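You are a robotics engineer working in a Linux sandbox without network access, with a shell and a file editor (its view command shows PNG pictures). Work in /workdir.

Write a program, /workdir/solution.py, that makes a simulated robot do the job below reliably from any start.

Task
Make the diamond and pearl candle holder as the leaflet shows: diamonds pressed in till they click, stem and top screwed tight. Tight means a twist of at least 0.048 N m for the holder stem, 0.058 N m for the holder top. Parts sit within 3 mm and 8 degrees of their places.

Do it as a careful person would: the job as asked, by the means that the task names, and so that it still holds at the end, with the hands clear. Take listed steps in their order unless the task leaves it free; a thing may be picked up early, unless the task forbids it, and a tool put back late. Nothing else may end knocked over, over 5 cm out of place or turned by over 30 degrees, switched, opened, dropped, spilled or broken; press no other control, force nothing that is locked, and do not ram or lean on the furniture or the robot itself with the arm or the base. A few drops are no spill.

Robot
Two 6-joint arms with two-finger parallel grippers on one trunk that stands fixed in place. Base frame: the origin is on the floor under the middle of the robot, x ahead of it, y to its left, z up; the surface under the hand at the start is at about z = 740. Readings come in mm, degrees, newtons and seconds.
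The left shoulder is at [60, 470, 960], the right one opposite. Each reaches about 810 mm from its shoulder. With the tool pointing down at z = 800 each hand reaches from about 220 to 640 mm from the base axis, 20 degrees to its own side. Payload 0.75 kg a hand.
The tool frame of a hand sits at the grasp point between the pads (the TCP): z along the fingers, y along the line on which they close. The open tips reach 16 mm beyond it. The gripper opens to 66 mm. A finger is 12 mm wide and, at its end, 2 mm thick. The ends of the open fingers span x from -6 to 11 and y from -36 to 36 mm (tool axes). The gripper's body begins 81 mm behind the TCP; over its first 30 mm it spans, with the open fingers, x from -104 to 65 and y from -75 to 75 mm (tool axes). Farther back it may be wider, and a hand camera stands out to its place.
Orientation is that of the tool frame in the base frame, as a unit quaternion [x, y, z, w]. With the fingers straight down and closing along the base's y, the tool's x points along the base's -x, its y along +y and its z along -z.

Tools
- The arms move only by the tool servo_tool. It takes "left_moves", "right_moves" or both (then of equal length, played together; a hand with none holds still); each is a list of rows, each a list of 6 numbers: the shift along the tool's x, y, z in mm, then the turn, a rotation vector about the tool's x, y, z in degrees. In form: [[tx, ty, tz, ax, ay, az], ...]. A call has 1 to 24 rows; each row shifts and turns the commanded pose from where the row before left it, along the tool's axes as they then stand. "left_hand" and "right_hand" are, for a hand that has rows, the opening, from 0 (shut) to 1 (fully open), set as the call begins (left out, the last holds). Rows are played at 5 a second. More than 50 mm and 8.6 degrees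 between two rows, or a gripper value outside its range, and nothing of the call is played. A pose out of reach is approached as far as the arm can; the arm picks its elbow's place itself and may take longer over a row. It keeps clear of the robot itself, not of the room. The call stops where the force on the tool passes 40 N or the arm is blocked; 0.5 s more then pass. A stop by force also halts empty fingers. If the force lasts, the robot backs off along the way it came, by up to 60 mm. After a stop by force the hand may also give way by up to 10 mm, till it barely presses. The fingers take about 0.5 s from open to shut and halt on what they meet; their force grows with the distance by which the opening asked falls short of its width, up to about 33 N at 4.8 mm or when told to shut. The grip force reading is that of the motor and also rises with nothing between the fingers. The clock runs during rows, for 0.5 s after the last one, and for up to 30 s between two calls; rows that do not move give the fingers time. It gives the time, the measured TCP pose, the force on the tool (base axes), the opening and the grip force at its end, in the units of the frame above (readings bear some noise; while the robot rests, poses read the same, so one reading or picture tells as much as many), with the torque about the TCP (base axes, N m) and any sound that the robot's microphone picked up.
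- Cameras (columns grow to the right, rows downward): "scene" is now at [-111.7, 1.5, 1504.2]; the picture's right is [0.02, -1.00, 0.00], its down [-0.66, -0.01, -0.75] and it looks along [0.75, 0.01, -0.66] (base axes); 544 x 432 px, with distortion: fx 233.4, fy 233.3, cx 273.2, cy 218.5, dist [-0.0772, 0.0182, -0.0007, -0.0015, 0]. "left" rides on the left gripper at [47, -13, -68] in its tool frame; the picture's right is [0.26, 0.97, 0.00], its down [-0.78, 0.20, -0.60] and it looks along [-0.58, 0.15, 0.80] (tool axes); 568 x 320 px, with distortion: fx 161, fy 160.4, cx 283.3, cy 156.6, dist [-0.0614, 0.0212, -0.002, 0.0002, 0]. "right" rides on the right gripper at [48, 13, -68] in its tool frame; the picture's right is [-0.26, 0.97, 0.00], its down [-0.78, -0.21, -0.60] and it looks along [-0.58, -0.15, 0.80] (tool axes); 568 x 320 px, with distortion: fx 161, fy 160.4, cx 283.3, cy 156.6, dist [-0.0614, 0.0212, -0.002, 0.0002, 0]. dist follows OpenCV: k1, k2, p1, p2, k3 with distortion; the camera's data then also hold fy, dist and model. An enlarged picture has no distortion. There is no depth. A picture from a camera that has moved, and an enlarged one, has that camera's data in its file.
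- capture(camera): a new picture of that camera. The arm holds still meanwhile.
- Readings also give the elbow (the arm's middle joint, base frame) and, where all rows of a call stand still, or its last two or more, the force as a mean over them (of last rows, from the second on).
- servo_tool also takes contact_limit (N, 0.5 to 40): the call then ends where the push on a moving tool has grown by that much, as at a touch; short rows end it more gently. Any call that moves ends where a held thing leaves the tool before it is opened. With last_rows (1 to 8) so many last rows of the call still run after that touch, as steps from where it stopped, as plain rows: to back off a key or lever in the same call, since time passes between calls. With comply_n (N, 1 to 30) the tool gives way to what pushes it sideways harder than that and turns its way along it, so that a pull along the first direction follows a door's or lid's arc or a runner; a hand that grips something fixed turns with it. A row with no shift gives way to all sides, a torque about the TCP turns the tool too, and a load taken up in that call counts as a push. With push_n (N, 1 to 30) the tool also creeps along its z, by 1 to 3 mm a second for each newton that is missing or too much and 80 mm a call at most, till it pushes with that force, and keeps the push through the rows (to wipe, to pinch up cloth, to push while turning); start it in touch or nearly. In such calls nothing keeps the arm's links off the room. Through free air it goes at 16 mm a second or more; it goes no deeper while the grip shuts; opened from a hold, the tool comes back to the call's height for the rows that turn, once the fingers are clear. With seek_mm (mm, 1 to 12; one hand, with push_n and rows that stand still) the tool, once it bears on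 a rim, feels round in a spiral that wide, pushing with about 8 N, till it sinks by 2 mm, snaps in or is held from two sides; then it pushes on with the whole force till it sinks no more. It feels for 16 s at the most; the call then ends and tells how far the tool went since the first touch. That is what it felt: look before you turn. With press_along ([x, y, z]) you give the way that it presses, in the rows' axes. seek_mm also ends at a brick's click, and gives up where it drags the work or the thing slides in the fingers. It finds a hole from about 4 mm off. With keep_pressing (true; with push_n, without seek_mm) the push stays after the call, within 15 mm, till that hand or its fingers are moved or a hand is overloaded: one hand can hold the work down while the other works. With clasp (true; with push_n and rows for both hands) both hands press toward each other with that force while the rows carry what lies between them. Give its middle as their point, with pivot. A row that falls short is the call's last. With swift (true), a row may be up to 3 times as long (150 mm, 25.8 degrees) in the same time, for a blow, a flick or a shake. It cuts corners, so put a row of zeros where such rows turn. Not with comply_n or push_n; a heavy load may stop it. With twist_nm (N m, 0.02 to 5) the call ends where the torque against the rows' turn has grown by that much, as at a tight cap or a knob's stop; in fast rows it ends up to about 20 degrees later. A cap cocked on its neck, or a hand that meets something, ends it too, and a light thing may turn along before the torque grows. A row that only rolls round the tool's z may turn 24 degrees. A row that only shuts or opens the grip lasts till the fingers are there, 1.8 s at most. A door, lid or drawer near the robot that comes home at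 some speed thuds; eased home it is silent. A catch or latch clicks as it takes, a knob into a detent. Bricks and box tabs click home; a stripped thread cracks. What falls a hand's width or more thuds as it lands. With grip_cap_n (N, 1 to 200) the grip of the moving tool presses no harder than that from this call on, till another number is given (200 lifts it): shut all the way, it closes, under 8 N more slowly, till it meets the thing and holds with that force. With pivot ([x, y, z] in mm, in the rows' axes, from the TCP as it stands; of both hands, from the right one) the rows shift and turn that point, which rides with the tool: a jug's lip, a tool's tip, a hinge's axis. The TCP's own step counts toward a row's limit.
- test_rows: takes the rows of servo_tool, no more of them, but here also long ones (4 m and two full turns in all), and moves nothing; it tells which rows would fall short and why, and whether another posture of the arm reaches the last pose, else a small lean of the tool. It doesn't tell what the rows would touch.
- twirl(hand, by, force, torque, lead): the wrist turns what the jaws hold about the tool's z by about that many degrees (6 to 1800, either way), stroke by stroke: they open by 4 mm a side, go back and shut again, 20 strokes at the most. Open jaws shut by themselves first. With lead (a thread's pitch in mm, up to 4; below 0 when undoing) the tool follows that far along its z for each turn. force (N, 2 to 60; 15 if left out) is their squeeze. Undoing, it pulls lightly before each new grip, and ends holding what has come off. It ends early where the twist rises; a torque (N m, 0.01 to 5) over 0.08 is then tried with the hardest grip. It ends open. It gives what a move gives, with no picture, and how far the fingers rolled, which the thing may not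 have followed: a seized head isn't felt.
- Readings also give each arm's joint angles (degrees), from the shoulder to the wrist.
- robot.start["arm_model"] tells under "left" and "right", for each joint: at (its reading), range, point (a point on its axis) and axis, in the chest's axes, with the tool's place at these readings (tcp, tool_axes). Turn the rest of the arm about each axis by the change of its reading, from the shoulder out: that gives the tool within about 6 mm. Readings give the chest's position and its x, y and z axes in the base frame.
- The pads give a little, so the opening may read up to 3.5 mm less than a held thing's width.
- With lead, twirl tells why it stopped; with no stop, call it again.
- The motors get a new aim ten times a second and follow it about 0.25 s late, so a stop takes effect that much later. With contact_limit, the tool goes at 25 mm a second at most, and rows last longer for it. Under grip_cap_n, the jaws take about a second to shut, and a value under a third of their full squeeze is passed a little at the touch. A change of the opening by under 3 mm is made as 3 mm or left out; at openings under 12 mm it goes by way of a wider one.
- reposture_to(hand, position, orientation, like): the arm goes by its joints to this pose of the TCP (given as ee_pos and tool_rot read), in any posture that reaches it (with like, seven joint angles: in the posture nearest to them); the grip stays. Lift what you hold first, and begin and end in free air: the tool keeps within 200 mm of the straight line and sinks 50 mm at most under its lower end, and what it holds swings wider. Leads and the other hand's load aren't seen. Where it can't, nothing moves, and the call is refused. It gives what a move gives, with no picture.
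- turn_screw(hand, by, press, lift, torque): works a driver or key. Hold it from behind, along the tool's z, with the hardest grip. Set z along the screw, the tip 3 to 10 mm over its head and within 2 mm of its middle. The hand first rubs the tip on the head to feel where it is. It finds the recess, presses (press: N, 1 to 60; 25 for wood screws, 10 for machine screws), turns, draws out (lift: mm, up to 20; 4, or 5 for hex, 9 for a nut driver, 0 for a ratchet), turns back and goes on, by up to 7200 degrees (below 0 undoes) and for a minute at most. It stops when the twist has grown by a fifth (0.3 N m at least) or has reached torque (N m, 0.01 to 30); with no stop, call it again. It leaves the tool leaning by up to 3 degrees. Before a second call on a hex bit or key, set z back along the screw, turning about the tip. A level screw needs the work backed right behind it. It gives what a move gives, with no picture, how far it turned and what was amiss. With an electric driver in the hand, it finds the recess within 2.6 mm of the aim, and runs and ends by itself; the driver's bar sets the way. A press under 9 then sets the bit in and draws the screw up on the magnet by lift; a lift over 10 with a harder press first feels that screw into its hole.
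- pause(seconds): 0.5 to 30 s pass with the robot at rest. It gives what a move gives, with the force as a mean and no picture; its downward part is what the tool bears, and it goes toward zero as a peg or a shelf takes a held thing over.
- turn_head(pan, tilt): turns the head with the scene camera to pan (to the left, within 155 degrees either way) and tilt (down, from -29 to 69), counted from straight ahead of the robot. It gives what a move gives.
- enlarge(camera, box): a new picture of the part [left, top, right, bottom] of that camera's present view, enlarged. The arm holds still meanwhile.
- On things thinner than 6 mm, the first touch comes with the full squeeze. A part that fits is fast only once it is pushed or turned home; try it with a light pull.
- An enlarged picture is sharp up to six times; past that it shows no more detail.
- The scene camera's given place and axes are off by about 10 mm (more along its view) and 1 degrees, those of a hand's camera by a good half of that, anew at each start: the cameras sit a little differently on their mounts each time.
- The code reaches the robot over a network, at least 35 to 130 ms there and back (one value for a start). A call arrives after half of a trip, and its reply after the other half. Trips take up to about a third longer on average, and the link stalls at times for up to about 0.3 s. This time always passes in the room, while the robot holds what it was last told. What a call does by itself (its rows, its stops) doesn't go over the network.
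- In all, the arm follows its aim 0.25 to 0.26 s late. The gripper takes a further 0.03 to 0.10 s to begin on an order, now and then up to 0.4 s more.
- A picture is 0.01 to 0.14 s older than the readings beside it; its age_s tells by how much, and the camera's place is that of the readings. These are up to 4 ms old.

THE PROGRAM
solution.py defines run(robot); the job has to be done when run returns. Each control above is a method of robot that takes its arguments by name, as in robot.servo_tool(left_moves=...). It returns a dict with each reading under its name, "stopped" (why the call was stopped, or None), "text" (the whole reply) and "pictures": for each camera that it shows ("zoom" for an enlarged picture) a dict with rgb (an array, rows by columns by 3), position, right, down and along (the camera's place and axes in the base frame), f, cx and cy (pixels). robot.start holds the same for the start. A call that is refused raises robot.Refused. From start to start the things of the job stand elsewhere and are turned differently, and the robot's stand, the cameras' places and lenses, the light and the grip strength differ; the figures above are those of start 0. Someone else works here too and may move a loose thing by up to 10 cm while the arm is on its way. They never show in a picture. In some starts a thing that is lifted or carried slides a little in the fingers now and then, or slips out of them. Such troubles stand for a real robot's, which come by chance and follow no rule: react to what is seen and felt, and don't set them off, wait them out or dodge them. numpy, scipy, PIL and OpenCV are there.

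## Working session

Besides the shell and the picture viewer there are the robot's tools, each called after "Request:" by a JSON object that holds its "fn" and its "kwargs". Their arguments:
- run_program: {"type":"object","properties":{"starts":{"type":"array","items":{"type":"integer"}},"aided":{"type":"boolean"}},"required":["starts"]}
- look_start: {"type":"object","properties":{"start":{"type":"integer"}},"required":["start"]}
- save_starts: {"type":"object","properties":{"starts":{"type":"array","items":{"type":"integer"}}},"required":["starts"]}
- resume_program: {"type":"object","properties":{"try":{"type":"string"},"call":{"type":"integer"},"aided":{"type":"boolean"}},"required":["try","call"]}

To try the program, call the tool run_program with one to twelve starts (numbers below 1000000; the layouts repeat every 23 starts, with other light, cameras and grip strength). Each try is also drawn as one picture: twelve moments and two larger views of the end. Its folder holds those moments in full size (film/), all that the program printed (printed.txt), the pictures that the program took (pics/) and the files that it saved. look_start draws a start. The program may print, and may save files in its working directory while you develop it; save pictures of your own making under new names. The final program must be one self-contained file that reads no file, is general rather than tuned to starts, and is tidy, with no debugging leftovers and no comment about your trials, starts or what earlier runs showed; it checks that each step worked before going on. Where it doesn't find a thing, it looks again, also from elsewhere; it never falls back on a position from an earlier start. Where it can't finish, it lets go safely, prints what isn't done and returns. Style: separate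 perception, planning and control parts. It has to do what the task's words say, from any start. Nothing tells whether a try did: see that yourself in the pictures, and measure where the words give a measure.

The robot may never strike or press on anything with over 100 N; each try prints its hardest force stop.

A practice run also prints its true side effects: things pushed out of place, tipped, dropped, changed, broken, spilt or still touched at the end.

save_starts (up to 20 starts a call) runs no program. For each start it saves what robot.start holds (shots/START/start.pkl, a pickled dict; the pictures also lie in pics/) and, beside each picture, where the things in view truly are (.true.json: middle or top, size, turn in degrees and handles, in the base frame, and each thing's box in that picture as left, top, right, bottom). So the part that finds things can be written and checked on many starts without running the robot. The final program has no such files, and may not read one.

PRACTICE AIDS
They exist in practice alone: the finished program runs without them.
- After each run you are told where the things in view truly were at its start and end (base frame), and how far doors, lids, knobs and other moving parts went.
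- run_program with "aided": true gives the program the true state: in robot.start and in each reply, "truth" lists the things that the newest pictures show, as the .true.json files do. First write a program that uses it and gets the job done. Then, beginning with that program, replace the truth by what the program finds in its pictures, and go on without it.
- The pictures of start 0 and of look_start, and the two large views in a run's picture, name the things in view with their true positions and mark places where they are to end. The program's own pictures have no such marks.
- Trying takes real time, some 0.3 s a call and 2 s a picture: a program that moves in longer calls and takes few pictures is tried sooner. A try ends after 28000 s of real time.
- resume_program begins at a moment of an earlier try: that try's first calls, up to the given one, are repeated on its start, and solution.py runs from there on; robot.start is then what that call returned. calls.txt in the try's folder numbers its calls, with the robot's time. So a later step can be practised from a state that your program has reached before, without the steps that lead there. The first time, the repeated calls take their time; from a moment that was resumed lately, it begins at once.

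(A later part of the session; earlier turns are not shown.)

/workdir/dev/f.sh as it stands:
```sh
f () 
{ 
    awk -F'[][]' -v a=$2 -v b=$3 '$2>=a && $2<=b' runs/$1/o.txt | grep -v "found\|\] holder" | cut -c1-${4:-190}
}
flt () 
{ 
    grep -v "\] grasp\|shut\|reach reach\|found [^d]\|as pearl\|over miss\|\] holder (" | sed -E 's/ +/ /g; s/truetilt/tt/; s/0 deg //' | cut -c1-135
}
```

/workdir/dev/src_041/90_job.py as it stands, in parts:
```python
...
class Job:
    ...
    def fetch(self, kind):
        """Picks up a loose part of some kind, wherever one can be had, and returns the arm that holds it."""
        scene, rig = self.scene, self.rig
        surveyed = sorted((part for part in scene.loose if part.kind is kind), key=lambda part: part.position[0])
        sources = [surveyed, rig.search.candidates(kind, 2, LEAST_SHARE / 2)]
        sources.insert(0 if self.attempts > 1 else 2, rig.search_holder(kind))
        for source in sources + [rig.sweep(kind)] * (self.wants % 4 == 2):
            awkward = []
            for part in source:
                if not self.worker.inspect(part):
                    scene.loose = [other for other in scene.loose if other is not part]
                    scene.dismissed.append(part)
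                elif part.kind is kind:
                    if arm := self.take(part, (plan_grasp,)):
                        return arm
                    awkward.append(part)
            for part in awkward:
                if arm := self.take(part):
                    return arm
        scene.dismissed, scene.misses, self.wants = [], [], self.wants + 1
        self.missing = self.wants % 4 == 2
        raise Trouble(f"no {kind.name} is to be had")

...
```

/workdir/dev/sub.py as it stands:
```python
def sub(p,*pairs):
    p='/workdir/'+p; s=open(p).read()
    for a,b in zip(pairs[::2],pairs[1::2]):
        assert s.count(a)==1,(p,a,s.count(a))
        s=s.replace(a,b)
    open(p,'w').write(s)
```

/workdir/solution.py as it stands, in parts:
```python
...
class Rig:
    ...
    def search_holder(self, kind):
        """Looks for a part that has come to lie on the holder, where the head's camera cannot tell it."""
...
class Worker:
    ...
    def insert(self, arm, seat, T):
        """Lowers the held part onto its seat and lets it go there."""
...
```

View /workdir/runs/041_start24/film.png

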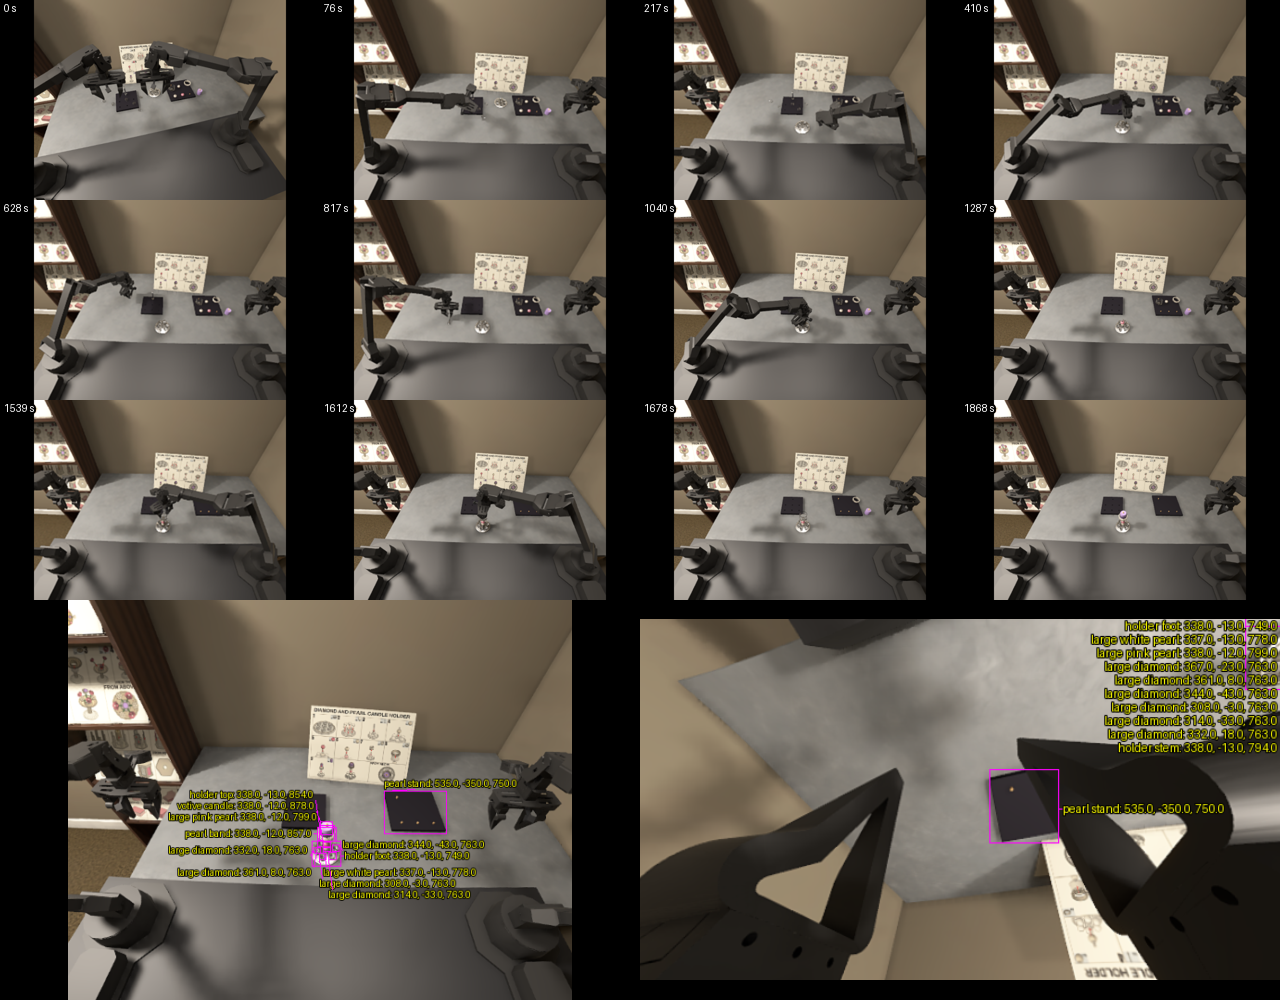

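```bash
cd /workdir && . dev/f.sh; f 041_start24 735 860 | grep "sits\|held\|DROP" | flt; echo; awk '/STEP 13/{p=1} p' runs/041_start29/o.txt | grep -v "found\|\] holder (" | sed -E 's/ +/ /g; s/truetilt/tt/' | cut -c1-170
```

```text
[735] sits sup 0.90 n 138 at [337.7 -7.6 800.4] tilt 2 moved [0.4 0.4 0.3] 1 deg err [6.7 2.4 1.4] tt 1
[757] held sup 0.88 n 118 at [405.7 -37.9 787.8] tilt 0 moved [0.6 0. 0.3] err [6.7 3.1 0.8] tt 2
[772] sits sup 0.91 n 131 at [337.7 -7.9 821.9] tilt 1 moved [0.1 0.3 0.3] 1 deg err [6.7 2.1 1.9] tt 0
[794] held sup 0.67 n 584 at [ 306.5 -111.9 807.4] tilt 1 moved [0.5 0. 0.4] err [7.5 1.1 0.4] tt 1
[795] DROP holder top at [336.57 -10.17 873.61]
[797] TROUBLE moving the right arm: the held thing has left the tool 
[849] held sup 0.66 n 589 at [ 307.3 -112.4 808.1] tilt 1 moved [-0.2 -0. -0.4] 1 deg err [7.3 1.6 0.1] tt 1

[843] === STEP 13 candle t 1498 cpu 234 wall 1801
[857] inspect candle sup 0.69 n 660 at [ 519.1 -428.3 761.2] tilt 2 moved [-0. 0.4 1.4] 1 deg err [-4.2 -2.1 1.8] tt 0
[857] grasp plan_grasp right 13.2 [ 0. 2. 4. 0. 28. 49.]
[860] confirm sup 0.68 n 336 at [ 519.1 -428.4 761.2] tilt 0 moved [ 0. -0.2 0.1] 3 deg err [-3.8 -2.5 1.8] tt 0
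[862] reach reaching for the candle [ 0.44 -0.03 0.08] None
[863] shut 34.7
[865] DROP candle at [ 521.28 -373.85 796.25]
[867] TROUBLE moving the right arm: the held thing has left the tool 
[884] onholder candle sup 0.58 n 672 at [336.2 -13.8 888.1] tilt 25 moved [0. 0. 0.] 0 deg err [-192.1 357.2 115.9] tt 0
[888] inspect candle sup 0.51 n 654 at [337.2 -7.8 869.4] tilt 42 moved [ 1. 6. -18.7] 18 deg err [-192.8 364.3 96. ] tt 0
[892] inspect candle sup 0.49 n 653 at [337.1 -8.7 864.1] tilt 21 moved [-0. -1. -5.3] 22 deg err [-190.6 362.2 92.2] tt 0
[892] grasp plan_grasp right 25.7 [30. 12. 0. 0. 28. 49.]
[894] confirm sup 0.31 n 246 at [336.3 -8.2 869.6] tilt 42 moved [-0.9 -0.4 0.1] 3 deg err [-193.7 364.2 96.2] tt 0
[896] reach reaching for the candle [ 0.57 -0.25 -0.17] None
[897] shut 21.2
[899] TROUBLE the fingers missed the candle 
[915] onholder candle sup 0.57 n 668 at [336.8 -14.7 890.2] tilt 26 moved [0. 0. 0.] 0 deg err [-191.5 356.4 118. ] tt 0
[919] inspect candle sup 0.51 n 609 at [326.4 -4.7 869.3] tilt 18 moved [-10.4 10. -20.8] 42 deg err [-196.6 365.1 97.6] tt 0
[923] inspect candle sup 0.52 n 651 at [335.1 -10.5 864.5] tilt 22 moved [ 8.7 -5.8 -4.8] 40 deg err [-192.4 362. 92.5] tt 0
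[923] grasp plan_grasp right 23.6 [21. 3. 3. 0. 28. 49.]
[925] confirm sup 0.51 n 322 at [331.9 -6.7 864.1] tilt 22 moved [-3.3 3.8 -0.3] 0 deg err [-195.7 365.7 92.2] tt 0
[927] reach reaching for the candle [ 0.42 -0.85 -0.27] None
[928] shut 4.7
[930] TROUBLE the fingers missed the candle 
[946] onholder candle sup 0.54 n 639 at [345.2 -18.6 892. ] tilt 25 moved [0. 0. 0.] 0 deg err [-183.1 352.5 119.8] tt 0
[950] inspect candle sup 0.51 n 646 at [341.3 -11.2 885.8] tilt 21 moved [-3.8 7.3 -6.2] 42 deg err [-181.9 357.8 113.9] tt 0
[954] inspect candle sup 0.52 n 672 at [332. -9.9 879.6] tilt 47 moved [-9.3 1.3 -6.2] 63 deg err [-198.6 361.2 105.8] tt 0
[954] grasp plan_grasp right 23.3 [30. 17. 8. 0. 27. 49.]
[957] confirm sup 0.48 n 336 at [334.5 -12.6 877.9] tilt 46 moved [ 2.5 -2.7 -1.6] 1 deg err [-196. 358.7 104.2] tt 0
[959] reach reaching for the candle [0.51 0.09 0.6 ] None
[960] shut 0.0
[962] TROUBLE the fingers missed the candle 
[979] onholder candle sup 0.56 n 670 at [344.2 -18.7 890.5] tilt 25 moved [0. 0. 0.] 0 deg err [-184. 352.3 118.4] tt 0
[983] inspect candle sup 0.47 n 660 at [344.1 -13.1 880. ] tilt 4 moved [ -0.1 5.6 -10.5] 25 deg err [-180.9 357.3 108.6] tt 0
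[987] inspect candle sup 0.44 n 655 at [335.2 -7.6 865.9] tilt 45 moved [ -8.9 5.5 -14.1] 42 deg err [-185.5 360.2 92.3] tt 0
[991] inspect candle sup 0.74 n 661 at [ 521.1 -373.8 772.7] tilt 0 moved [-0.6 0.5 1.2] 1 deg err [-3.9 -2.8 1.3] tt 0
[991] grasp plan_grasp right 10.0 [ 0. 0. 4. -0. 28. 49.]
[994] confirm sup 0.73 n 338 at [ 521.1 -373.8 772.9] tilt 0 moved [-0. -0. 0.2] 0 deg err [-3.9 -2.8 1.5] tt 0
[996] reach reaching for the candle [1.07 0.37 0.69] None
[997] shut 34.7
[1000] held sup 0.81 n 279 at [ 345.9 -124.4 808.4] tilt 0 moved [0.2 0. 0.4] 0 deg err [-3.1 -3.4 -0. ] tt 1
[1002] holder sup 0.43 n 569 at [342.8 -11.8 733.2] tilt 0 moved [-0.4 -1.7 -6.8] 0 deg err [-1.3 -4.8 -6.8] tt 0 yawerr 1
[1004] over miss [ 0.3 -0. 0.4] F [1.7, 1.9, 3.8] gap 34.7 
[1005] in miss [-0.6 0.4 -6.5] F [1.0, 2.7, 3.0] gap 34.7 
[1006] down miss [-0.3 1.5 4. ] F [3.8, 7.3, 12.8] gap 34.8 
[1012] holder sup 0.45 n 1357 at [341.6 -10.8 738.8] tilt 1 moved [-1.2 1. 5.6] 0 deg err [-2.5 -3.7 -1.2] tt 0 yawerr -0
[1013] sits sup 0.57 n 222 at [340.6 -9.7 869.1] tilt 1 moved [0. 0.1 0.6] 1 deg err [-3.6 -2.7 -1.3] tt 0
[1015] END t 1848 cpu 351 wall 2203 left 0 unheard 0
```

```bash
cd /workdir && cat > dev/final.py <<'EOF'
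# builds the final solution.py: src without the trace calls
import ast, glob, sys
text = ''.join(open(f).read() for f in sorted(glob.glob('/workdir/src/*.py')))
drop = set()
for node in ast.walk(ast.parse(text)):
    if isinstance(node, ast.Expr) and isinstance(node.value, ast.Call) and getattr(node.value.func, 'id', '').startswith('trace'):
        drop |= set(range(node.lineno, node.end_lineno + 1))
out = ''.join(l for i, l in enumerate(text.splitlines(True), 1) if i not in drop)
assert 'trace' not in out
compile(out, 'solution.py', 'exec')
open(sys.argv[1] if len(sys.argv) > 1 else '/workdir/solution.py', 'w').write(out)
for i, l in enumerate(out.split('\n'), 1):
    if len(l) > 120: print('LONG', i, len(l), l.strip()[:90])
tree = ast.parse(out)
import collections
uses = collections.Counter(n.id if isinstance(n, ast.Name) else n.attr for n in ast.walk(tree) if isinstance(n, (ast.Name, ast.Attribute)) and isinstance(n.ctx, ast.Load))
for n in ast.walk(tree):
    if isinstance(n, (ast.FunctionDef, ast.ClassDef)) and not uses[n.name] and not n.name.startswith('__'): print('UNUSED def', n.name)
    if isinstance(n, ast.Attribute) and isinstance(n.ctx, ast.Store) and not uses[n.attr]: print('UNUSED attr', n.attr)
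    if isinstance(n, ast.alias) and not uses[n.asname or n.name]: print('UNUSED import', n.name)
    if isinstance(n, ast.FunctionDef):
        loads = {m.id for m in ast.walk(n) if isinstance(m, ast.Name) and isinstance(m.ctx, ast.Load)}
        for name in {m.id for m in ast.walk(n) if isinstance(m, ast.Name) and isinstance(m.ctx, ast.Store)} | {a.arg for a in n.args.args}:
            if name not in loads and name not in ('_', 'self'): print('UNUSED local', n.name, name)
for n in tree.body + [m for c in tree.body if isinstance(c, ast.ClassDef) for m in c.body]:
    if isinstance(n, (ast.Assign, ast.AnnAssign)):
        for m in ast.walk(n):
            if isinstance(m, ast.Name) and isinstance(m.ctx, ast.Store) and not uses[m.id]: print('UNUSED name', m.id)
print(len(out.split('\n')), 'lines')
EOF
cat > /tmp/e2.py <<'EOF'
exec(open('dev/sub.py').read())
sub('src/90_job.py','sources.insert(0 if self.attempts > 1 else 2, rig.search_holder(kind))','sources.insert(0 if self.attempts > 1 and kind.ball else 2, rig.search_holder(kind))')
EOF
python3 /tmp/e2.py; python3 dev/final.py /tmp/final.py; cat src/10_geometry.py src/15_hand.py
```

```text
LONG 632 130 spread, shares = math.sqrt(values.sum()), np.vstack([np.zeros(3), 1.8 * np.eye(3), -1.8 * 
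LONG 759 121 for azimuth in np.linspace(0, 360, 1 + int(2 * np.pi * self.radius * heading(0, tilt)[0] /
LONG 941 122 return (any(other.kind is part.kind and math.dist(other.position, part.position) < 12 for 
LONG 1111 123 return sum(bool(s.mark) and s.view.camera == camera and s.support > 0.68 and np.linalg.nor
LONG 1210 127 return Solid(shifted(flat_pose(*middle[:2], yaw), Z * 150), (100, max(np.ptp(edge) / 2, 42
LONG 1417 123 pearl = fit_shape(views, Shape(WHITE_PEARL.shape.solids), pose(position=part.position), LO
LONG 1549 125 wanted = min([margin] + [room - 1.5 + 0.2 * np.linalg.norm(T[:3, 3] - end[:3, 3]) for room
LONG 1922 122 legs = [np.linspace(a, b, math.ceil(np.linalg.norm(b - a) / 8) + 1)[1:] for a, b in ((star
LONG 2280 126 if way := plan_view(arm, tile, 0, 170, (), [s for part in scene.holder() for s in part.sol
LONG 2330 134 fit = locate(view, shape, view.hand, self.calibration.doubt(view, None, self.calibration.c
LONG 2351 122 fit = locate(view, stand.shape, T, calibration.doubt(view, stand, (unseen + calibration.co
UNUSED local tow cost
UNUSED local take cost
2821 lines
# ======================================================================================
# Geometry
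# ======================================================================================

X, Y, Z = np.eye(3)
DOWNWARD = np.diag([-1.0, 1.0, -1.0])  # the tool pointing down, its camera on the robot's side


def unit(v):
    v = np.asarray(v, float)
    return v / np.maximum(np.linalg.norm(v, axis=-1, keepdims=True), 1e-12)


def rotation(vector):
    """Rotation matrix of a rotation vector in degrees."""
    return cv2.Rodrigues(np.radians(np.asarray(vector, float)))[0]


def rotation_vector(matrix):
    """Rotation vector in degrees of a rotation matrix."""
    return Rotation.from_matrix(matrix).as_rotvec(degrees=True)


def angle_between(a, b):
    return math.degrees(math.acos(np.clip(unit(a) @ unit(b), -1, 1)))


def wrap(angle, period=360.0):
    return (angle + period / 2) % period - period / 2


def heading(azimuth, tilt=90.0):
    """Unit vector that leans from the vertical by `tilt` toward `azimuth`."""
    a, t = math.radians(azimuth), math.radians(tilt)
    return np.array([math.cos(a) * math.sin(t), math.sin(a) * math.sin(t), math.cos(t)])


def azimuth_of(v):
    return math.degrees(math.atan2(v[1], v[0]))


def pose(orientation=None, position=(0, 0, 0)):
    T = np.eye(4)
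    if orientation is not None:
        T[:3, :3] = orientation
    T[:3, 3] = position
    return T


def inverse(T):
    return pose(T[:3, :3].T, -T[:3, :3].T @ T[:3, 3])


def transform(T, points):
    return np.asarray(points, float) @ T[:3, :3].T + T[:3, 3]


def shifted(T, shift):
    return pose(T[:3, :3], T[:3, 3] + shift)


def turn_onto(a, b):
    """The shortest rotation that takes direction a to direction b."""
    axis = np.cross(a, b)
    if np.linalg.norm(axis) < 1e-9:
        axis = np.cross(a, X if abs(a[0]) < 0.9 else Y)
    return rotation(unit(axis) * angle_between(a, b))


def axis_pose(position, axis=Z):
    """Pose of a body of revolution."""
    return pose(turn_onto(Z, axis), position)


def flat_pose(x, y, yaw):
    """Pose of a thing whose origin lies on the table."""
    return pose(rotation([0, 0, yaw]), (x, y, TABLE))


def flattened(T):
    return flat_pose(*T[:2, 3], azimuth_of(T[:3, 0]))


def blend(A, B, share):
    turn = rotation_vector(A[:3, :3].T @ B[:3, :3])
    return pose(A[:3, :3] @ rotation(turn * share), A[:3, 3] + (B[:3, 3] - A[:3, 3]) * share)


def circle(radius, height=0.0, count=32, centre=(0.0, 0.0)):
    a = np.arange(count) * 2 * np.pi / count
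    return np.c_[centre[0] + radius * np.cos(a), centre[1] + radius * np.sin(a), np.full(count, height)]


def lathe(profile, count=32, centre=(0.0, 0.0)):
    """Corner points of a convex body of revolution given as (radius, height) pairs."""
    return np.vstack([circle(r, h, count, centre) for r, h in profile])


def box(xs, ys, zs):
    return np.array([[x, y, z] for x in xs for y in ys for z in zs], float)


@dataclass
class Solid:
    """A box, or with `round` a cylinder about its z axis, given by half its sizes and a padding."""

    T: np.ndarray
    half: tuple
    round: bool = False
    padding: float = 0.0
    bore: float = -math.inf

    def distance(self, points):
        local = np.abs((points - self.T[:3, 3]) @ self.T[:3, :3])
        if self.round:
            radius = np.hypot(local[:, 0], local[:, 1])
            excess = np.stack([np.maximum(radius - self.half[0], self.bore - radius), local[:, 2] - self.half[2]])
        else:
            excess = (local - self.half).T
        return np.sqrt((np.maximum(excess, 0) ** 2).sum(0)) + np.minimum(excess.max(0), 0) - self.padding

    def moved(self, T, padding=0.0):
        return replace(self, T=T @ self.T, padding=self.padding + padding)

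    def spheres(self):
        """Spheres (x, y, z, radius) along the surface of a cylinder."""
        radius, _, height = self.half
        levels = np.linspace(-height, height, 2 + int(height / 8))
        points = transform(self.T, lathe([(radius, z) for z in levels], 8 if radius < 12 else 20))
        return np.c_[points, np.full(len(points), self.padding)]


def rod(radius, low, high, rounding=0.0, bore=-math.inf, centre=(0.0, 0.0)):
    """An upright cylinder with rounded edges."""
    half = (radius - rounding, radius - rounding, (high - low) / 2 - rounding)
    return Solid(pose(position=(*centre, (low + high) / 2)), half, True, rounding, bore)


def read_pose(reply, side):
    return pose(Rotation.from_quat(reply[side + "_tool_rot"]).as_matrix(), reply[side + "_ee_pos"])


class Kinematics:
    """A six-joint arm with a spherical wrist; joint angles in degrees."""

    JOINTS = [0, 1, 3, 4, 5, 6]

    def __init__(self, model, chest):
        point = np.array(model["point"])[self.JOINTS] + chest
        axis = np.array(model["axis"])[self.JOINTS]
        at = np.array(model["at"])[self.JOINTS]
        self.limits = np.array(model["range"])[self.JOINTS]
        self.shoulder = point[1]
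        upper, fore = point[2] - point[1], point[4] - point[2]
        hand = np.array(model["tcp"]) + chest - point[4]
        self.upper, self.fore, self.hand = (float(np.linalg.norm(v)) for v in (upper, fore, hand))
        self.bend = at[2] - angle_between(upper, fore)
        self.signs = np.sign([axis[0] @ Z, 1, 1, axis[3] @ fore, 1, axis[5] @ hand])

    def chain(self, q):
        """Elbow, wrist and tool pose."""
        a = q * self.signs
        waist = rotation([0, 0, a[0]])
        elbow = self.shoulder + self.upper * heading(a[0], a[1] + self.bend)
        wrist = elbow + self.fore * heading(a[0], a[1] + a[2])
        R = waist @ rotation([0, a[1] + a[2], 0]) @ rotation([0, 0, a[3]])
        R = R @ rotation([0, a[4], 0]) @ rotation([0, 0, a[5]])
        return elbow, wrist, pose(R, wrist + self.hand * R[:, 2])

    def forward(self, q):
        return self.chain(q)[2]

    def stretch(self, T):
        """Distance from the shoulder to the wrist."""
        return float(np.linalg.norm(T[:3, 3] - self.hand * T[:3, 2] - self.shoulder))

    def solve(self, T, near=None):
        """Joint angles for a tool pose, or None. Of the two wrist postures the one closer to `near`."""
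        w = T[:3, 3] - self.hand * T[:3, 2] - self.shoulder
        d = float(np.linalg.norm(w))
        if not 150 < d < self.upper + self.fore - 0.5:
            return None
        at_shoulder = math.degrees(math.acos((d * d + self.upper**2 - self.fore**2) / (2 * d * self.upper)))
        at_wrist = math.degrees(math.acos((d * d + self.fore**2 - self.upper**2) / (2 * d * self.fore)))
        waist, slope = azimuth_of(w), math.degrees(math.acos(w[2] / d))
        lift, fore = slope - at_shoulder - self.bend, slope + at_wrist
        M = (rotation([0, 0, waist]) @ rotation([0, fore, 0])).T @ T[:3, :3]
        pitch = math.degrees(math.acos(np.clip(M[2, 2], -1, 1)))
        roll, spin = azimuth_of(M[:2, 2]), azimuth_of((-M[2, 0], M[2, 1]))
        options = [
            np.array([waist, lift, fore - lift, wrap(roll + flip), sign * pitch, wrap(spin + flip)]) * self.signs
            for sign, flip in ((1, 0), (-1, 180))
        ]
        return min(options, key=lambda q: abs(q[3] - (0 if near is None else near[3])))

    def margin(self, q):
        """Degrees left to the nearest joint limit."""
        return float(np.minimum(q - self.limits[:, 0], self.limits[:, 1] - q).min())

    def torques(self, q, force, point):
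        """Torques in N m with which the joints exert a force at a point that rides with the tool."""
        local = transform(inverse(self.forward(q)), point)
        moved = np.array([transform(self.forward(q + 0.01 * e), local) for e in np.eye(6)])
        return np.degrees((moved - point) @ force / 0.01) / 1000

    def loads(self, q):
        """Rough gravity torques on the joints, N m."""
        elbow, wrist, T = self.chain(q)
        out = heading(q[0] * self.signs[0])
        hand = 0.55 * wrist + 0.45 * T[:3, 3]
        masses = [(0.8, (self.shoulder + elbow) / 2), (0.9, (elbow + wrist) / 2), (0.9, hand)]
        moment = np.cross(hand - wrist, -Z) * 0.9
        fore = unit(wrist - elbow)
        pitch_axis = rotation(fore * q[3] * self.signs[3]) @ np.cross(Z, out)
        return 0.0098 * np.array([
            0,
            sum(m * (c - self.shoulder) @ out for m, c in masses),
            sum(m * (c - elbow) @ out for m, c in masses[1:]),
            moment @ fore * self.signs[3],
            moment @ pitch_axis,
            0,
        ])


# ======================================================================================
# The hand's own shape, in its tool frame
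# ======================================================================================

OPENING = 66.0
TIP = 15.7
PAD_MIDDLE = 3.5
FINGERTIPS = np.array([4.2, 0.0, TIP])  # the middle of the shut fingers' end
# Cross sections of a finger: z, its span in x, and its span outward from half the opening.
FINGER = np.array([
    (-81.0, -22.0, 22.0, 6.0, 28.0),
    (-60.0, -28.0, 28.0, 6.0, 30.0),
    (-45.0, -23.0, 24.0, 6.0, 27.0),
    (-22.0, -14.3, 16.3, 3.8, 18.3),
    (TIP, -0.75, 9.2, -0.1, 1.65),
])


def finger_section(z):
    return [np.interp(z, FINGER[:, 0], FINGER[:, k]) for k in (1, 2, 3, 4)]


def finger_distance(points, gap):
    """Approximate signed distance of points from the nearer finger."""
    x, y, z = points[..., 0], np.abs(points[..., 1]) - gap / 2, points[..., 2]
    low, high, inner, outer = finger_section(z)
    excess = np.stack([0.95 * np.maximum(low - x, x - high), np.maximum(inner - y, 0.94 * (y - outer)),
                       np.maximum(z - TIP, FINGER[0, 0] - z)])
    return np.linalg.norm(np.maximum(excess, 0), axis=0) + np.minimum(excess.max(0), 0)


def finger_ends(gap):
    """The two fingers' wedge-shaped ends as convex solids."""
    end = np.vstack([box(s[1:3], s[3:5] + gap / 2, s[:1]) for s in FINGER[-2:]])
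    return [end, end * [1, -1, 1]]


@lru_cache(maxsize=64)
def hand_spheres(side, gap):
    """Spheres (x, y, z, radius) that stand for the hand in collision tests."""
    points = []
    for z in (TIP, 12, 8, 4, 0, -5, -10, -16, -23, -30, -40, -50, -60, -70):
        low, high, inner, outer = finger_section(z)
        points.append(box(np.linspace(low, high, 3 if z > -20 else 4), (gap / 2 + inner, gap / 2 + outer), (z,)))
    finger = np.vstack(points)
    groups = [
        (np.vstack([finger, finger * [1, -1, 1]]), 0.0),
        (box((-12, 12), (-62, -31, 0, 31, 62), (-98,)), 19.0),
        (box((56,), (-15 if side == "left" else 15,), (-82,)), 22.0),
        (box((-80, -50), (0,), (-114,)), 32.0),
        (box((0,), (0,), (-135, -170, -205)), 48.0),
    ]
    return np.vstack([np.c_[p, np.full(len(p), r)] for p, r in groups])
```

```bash
cd /workdir && cat src/25_calibration.py src/40_routes.py
```

```text
# ======================================================================================
# Perception: where the hands and cameras truly are
# ======================================================================================


class Fingertips(Shape):
    """The ends of a hand's own fingers, black against the table."""

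    def __init__(self, gap):
        super().__init__(finger_ends(gap), contrast=1, spacing=0.6)

    def contour(self, view, T):
        contour = super().contour(view, T)
        return contour.where(contour.points[:, 2] > -15)


def in_plain_sight(_, points):
    return np.zeros(len(points), bool)


@dataclass
class Unknown:
    value: np.ndarray
    spread: np.ndarray

    def __post_init__(self):
        self.value, self.spread = np.array(self.value, float), np.array(self.spread, float)
        self.mean = self.value.copy()


@dataclass
class Sighting:
    view: View
    mark: Stand  # None for the camera's own hand
    seen: np.ndarray  # its pose in the camera's frame
    root: np.ndarray  # square root of the information
    slopes: dict
    support: float = 0.0


class Calibration:
    """Finds the joints' offsets and the cameras' mounts from sightings of fingers and landmarks."""

    JOINT_SPREAD = (1.5, 0.6, 0.6, 4.0, 2.0, 4.0)
    BEND_SPREAD = (1e-3, 0.02, 0.04, 0.2, 0.2, 1e-3)
    VIEW_NOISE = (0.1,) * 3 + (0.25,) * 3

    def __init__(self, start):
        self.kinematics, self.mounts, self.sightings = {}, {}, []
        self.unknowns = {("mount", "scene"): Unknown(np.zeros(6), (1.2,) * 3 + (12.0,) * 3)}
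        for side in SIDES:
            self.kinematics[side] = Kinematics(start["arm_model"][side], np.array([0, 0, CHEST]))
            self.mounts[side] = inverse(read_pose(start, side)) @ View(start["pictures"][side], side).stated
            self.unknowns["offsets", side] = Unknown(np.zeros(6), self.JOINT_SPREAD)
            self.unknowns["bend", side] = Unknown(np.zeros(6), self.BEND_SPREAD)
            self.unknowns["mount", side] = Unknown(np.zeros(6), (0.7,) * 3 + (6.0,) * 3)
        self.solve()

    def joint_errors(self, side, q):
        """True joint angles less their readings."""
        bend = self.unknowns["bend", side].value
        return self.unknowns["offsets", side].value + bend * self.kinematics[side].loads(q)

    def true_pose(self, side, T, q):
        k = self.kinematics[side]
        return k.forward(q + self.joint_errors(side, q)) @ inverse(k.forward(q)) @ T

    def mount(self, camera):
        """Pose of a hand's camera in the tool frame; for the scene camera, relative to its stated pose."""
        step = self.unknowns["mount", camera].value
        return self.mounts.get(camera, np.eye(4)) @ pose(rotation(step[:3]), step[3:])

    def place(self, view):
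        """Gives a view the best known poses of its camera and hand."""
        if view.camera == "scene":
            view.T = view.stated @ self.mount("scene") @ view.turn
        else:
            tool = pose(view.stated[:3, :3] @ self.mounts[view.camera][:3, :3].T, view.tool)
            view.hand = self.true_pose(view.camera, tool, view.joints)
            view.T = view.hand @ self.mount(view.camera)
        return view

    def add_landmark(self, mark, T):
        """Registers a stand by which to calibrate."""
        self.unknowns[mark] = Unknown((T[0, 3], T[1, 3], azimuth_of(T[:3, 0])), (30.0, 30.0, 10.0))
        self.solve()

    def landmark(self, mark):
        return flat_pose(*self.unknowns[mark].value)

    def sighting(self, view, mark, T, root=np.eye(6)):
        sighting = Sighting(view, mark, inverse(view.T) @ T, root, {})
        keys = [(kind, view.camera) for kind in (("mount", "offsets", "bend") if mark else ("mount",))] + [mark]
        level = self.residual(sighting)
        for key in filter(self.unknowns.__contains__, keys):
            value, columns = self.unknowns[key].value, []
            for i in range(len(value)):
                value[i] += 0.01
                columns.append((self.residual(sighting) - level) / 0.01)
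                value[i] -= 0.01
            sighting.slopes[key] = np.array(columns).T
        self.place(view)
        return sighting

    def residual(self, sighting):
        view = self.place(sighting.view)
        expected = self.landmark(sighting.mark) if sighting.mark else view.hand
        return sighting.root @ difference(view.T @ sighting.seen, expected)

    def jacobian(self, sighting):
        J = np.zeros((6, len(self.covariance)))
        for key, slope in sighting.slopes.items():
            J[:, self.slots[key]] = slope
        return J

    def view_noise(self, view, T):
        """Covariance that a thing's seen pose owes to the camera's unsteadiness."""
        lever = np.eye(6)
        lever[3:, :3] = np.radians(np.cross(np.eye(3), T[:3, 3] - view.eye)).T
        return lever @ np.diag(np.square(self.VIEW_NOISE)) @ lever.T

    def doubt(self, view, mark, covariance):
        """Covariance of where a landmark, or the hand, will appear to be in a view."""
        T = self.landmark(mark) if mark else view.hand
        J = self.jacobian(self.sighting(view, mark, T))
        return J @ covariance @ J.T + self.view_noise(view, T)

    def weighed(self, view, mark, fit):
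        noise = self.view_noise(view, fit.T) * (1.0 if mark else 0.25)
        information = fit.information @ np.linalg.inv(np.eye(6) + noise @ fit.information)
        values, vectors = np.linalg.eigh((information + information.T) / 2)
        root = np.sqrt(np.maximum(values, 0))[:, None] * vectors.T
        return replace(self.sighting(view, mark, fit.T, root), support=fit.support)

    def add(self, view, mark, fit):
        self.sightings.append(self.weighed(view, mark, fit))
        self.solve()

    def review(self):
        """Fits the landmarks anew where they are now expected, which mends a fit that has caught on a shadow."""
        for reaches in ((4, 3, 2, 1.5), (2, 1.5)):
            for i, old in enumerate(self.sightings):
                if old.mark:
                    view, doubt = self.place(old.view), (1, 1, 1, 4, 4, 4)
                    fit = fit_shape([view], old.mark.shape, self.landmark(old.mark), doubt, reaches)
                    self.sightings[i] = self.weighed(view, old.mark, fit)
            self.solve()

    def agreeing(self, camera):
        """How many clear sightings of landmarks by a camera agree with all the rest."""
        return sum(bool(s.mark) and s.view.camera == camera and s.support > 0.68 and np.linalg.norm(self.residual(s)) < 5.5
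                   for s in self.sightings)

    def solve(self):
        """Least squares that trusts all sightings at first, and the ones that disagree less and less."""
        ends = np.cumsum([len(u.value) for u in self.unknowns.values()])
        self.slots = {key: slice(end - len(u.value), end) for (key, u), end in zip(self.unknowns.items(), ends)}
        spread = np.concatenate([u.spread for u in self.unknowns.values()])
        self.covariance = np.diag(spread**2)
        for tolerance in (1000, 20, 10, 7, 5, 5, 5):
            normal = np.diag(spread**-2)
            pull = normal @ np.concatenate([u.mean - u.value for u in self.unknowns.values()])
            for sighting in self.sightings:
                J, r = self.jacobian(sighting), self.residual(sighting)
                weight = 1 / (1 + r @ r / tolerance**2)
                normal += weight * J.T @ J
                pull -= weight * J.T @ r
            self.covariance = np.linalg.inv(normal)
            for key, unknown in self.unknowns.items():
                unknown.value += (self.covariance @ pull)[self.slots[key]]
# ======================================================================================
# Planning: free space and routes
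# ======================================================================================


# The robot's own base, and the room to either side of it, where walls may stand.
BOUNDS = [Solid(pose(position=(0, 0, TABLE)), (195, 900, 105)),
          *[Solid(pose(position=(450, y, TABLE + 300)), (500, 100, 300)) for y in (-720, 720)]]
BARELY = 1.0  # the least margin, in degrees, with which a posture is used


def cheapest(options, extra, slack=0.0):
    """The best, or within `slack` of it, of some (cost, option) pairs once a slower further cost is added."""
    best = math.inf, None
    for cost, option in sorted(options, key=lambda pair: pair[0]):
        if cost + slack >= best[0]:
            break
        best = min(best, (cost + extra(option), option), key=lambda pair: pair[0])
    return best


def clearance(spheres, T, solids):
    """How far spheres that ride with the pose T are from the table and from some solids."""
    centres, radii = transform(T, spheres[:, :3]), spheres[:, 3]
    least = float((centres[:, 2] - radii).min()) - TABLE
    for solid in solids:
        if np.linalg.norm(solid.T[:3, 3] - T[:3, 3]) - np.linalg.norm(solid.half) - solid.padding < 260 + least:
            least = min(least, float((solid.distance(centres) - radii).min()))
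    return least


def posture(kinematics, T, margin=6.0):
    """Joint angles for a pose, if they keep away from the limits and from a straight wrist or elbow."""
    q = kinematics.solve(T) if kinematics.stretch(T) < 598 - 3 * margin else None
    if q is None or q[4] < 6 + 2 * margin or abs(q[3]) > 115 or kinematics.margin(q) < margin:
        return None
    return q


def raised(kinematics, q, height):
    """The posture with the tool at least that high, drawn in toward the shoulder if need be."""
    T = kinematics.forward(q)
    if T[2, 3] >= height:
        return q
    inward = unit((kinematics.shoulder - T[:3, 3]) * [1, 1, 0])
    for drawn in range(0, 200, 15):
        above = posture(kinematics, shifted(T, Z * (height - T[2, 3]) + inward * drawn))
        if above is not None and np.abs(above - q).max() < 90:
            return above
    return q - [0, math.degrees((height - T[2, 3]) / 500), 0, 0, 0, 0]


def joint_path(kinematics, corners, step=40.0, turn=7.5):
    """Joint angles, one for each row, through some postures."""
    path = []
    for a, b in zip(corners, corners[1:]):
        poses = [kinematics.forward(a + (b - a) * s) for s in np.linspace(0, 1, 7)]
        moves = [difference(B, A) for A, B in zip(poses, poses[1:])]
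        count = math.ceil(6 * max(max(np.linalg.norm(m[3:]) / step, np.linalg.norm(m[:3]) / turn) for m in moves))
        path += [a + (b - a) * k / count for k in range(1, count + 1)]
    return path


def plan_route(kinematics, start, goal, spheres, solids, margin=22.0):
    """The shortest of a few routes that keeps its distance, or failing that the safest of them."""
    ends = [kinematics.forward(q) for q in (start, goal)]
    rooms = [clearance(spheres, T, solids) for T in ends]

    def shortfall(q):
        T = kinematics.forward(q)
        wanted = min([margin] + [room - 1.5 + 0.2 * np.linalg.norm(T[:3, 3] - end[:3, 3]) for room, end in zip(rooms, ends)])
        return wanted - clearance(spheres, T, solids)

    options = []
    for height in (0, 70, 100, 130, 165, 200, 250):
        corners = [start] + [raised(kinematics, q, TABLE + height) for q in (start, goal)] + [goal]
        worst = max(map(shortfall, joint_path(kinematics, corners, 15.0, 7.5)), default=0.0)
        options.append((max(worst, 0.0) + height / 1000, corners))
        if worst <= 0:
            break
    return joint_path(kinematics, min(options, key=lambda option: option[0])[1])


def tool_orientations(tilts, step):
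    """Orientations with the tool pointing down or leaning by the given angles, in all directions and spins."""
    return [turn_onto(-Z, -heading(lean, tilt)) @ rotation([0, 0, spin]) @ DOWNWARD
            for tilt in tilts for lean in (range(0, 360, 45) if tilt else [0]) for spin in range(0, 360, step)]


VIEW_ORIENTATIONS = tool_orientations((0, 15, 30, 45), 20)
# Directions in the tool frame in which the hand's camera sees past or between the open fingers.
SIGHT_LINES = unit([(-0.18, 0, 1), (-0.42, 0, 1), (-0.72, 0, 1)])


def viewpoints(arm, point, distance, solids, cost, room=14.0, lines=SIGHT_LINES):
    """Postures that have a point at that distance from the hand's camera, with the directions of view.

    They come in the order of `cost`, a function of the posture and the direction.
    """
    eye, options = arm.calibration.mount(arm.side)[:3, 3], []
    for line in lines:
        aim = (eye + line * distance) * [1, 0, 1]
        for R in VIEW_ORIENTATIONS:
            T, direction = pose(R, point - R @ aim), R @ unit(aim - eye)
            if direction[2] < -0.45 and T[2, 3] > TABLE + TIP + room:
                q = posture(arm.kinematics, T)
                if q is not None:
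                    options.append((cost(q, direction), T, q, direction))
    for _, T, q, direction in sorted(options, key=lambda option: option[0]):
        if clearance(hand_spheres(arm.side, OPENING), T, solids) > room:
            yield q, direction


def plan_view(arm, points, slope, distance, avoid, screens, solids):
    """The posture and direction from which to look at some points, past some screens and not along `avoid`."""
    middle, now = (points.min(0) + points.max(0)) / 2, arm.joints
    distance += np.linalg.norm(points - middle, axis=1).max() * 0.8
    core = middle + box((-12, 0, 12), (-12, 0, 12), (0, 8))

    def cost(q, direction):
        apart = min((angle_between(direction, other) for other in avoid), default=45)
        return 0.1 * effort(q, now) + abs(angle_between(direction, -Z) - slope) + 2 * max(45 - apart, 0)

    def extra(way):
        whole = arm.outlook(arm.kinematics.forward(way[0]))
        if not whole.contains(whole.project(points), 6).all():
            return math.inf
        return 60 * blocked(whole.eye, core, screens).mean()

    for farther in (0, 50, 110):
        ways = islice(viewpoints(arm, middle, distance + farther, solids, cost), 60)
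        if way := cheapest([(cost(*way), way) for way in ways], extra)[1]:
            return way
    return None


def effort(a, b):
    """A measure, in degrees, of how far apart two postures are."""
    return float(np.linalg.norm((a - b) * [1.5, 1.5, 1.2, 0.7, 0.7, 0.5]))
```

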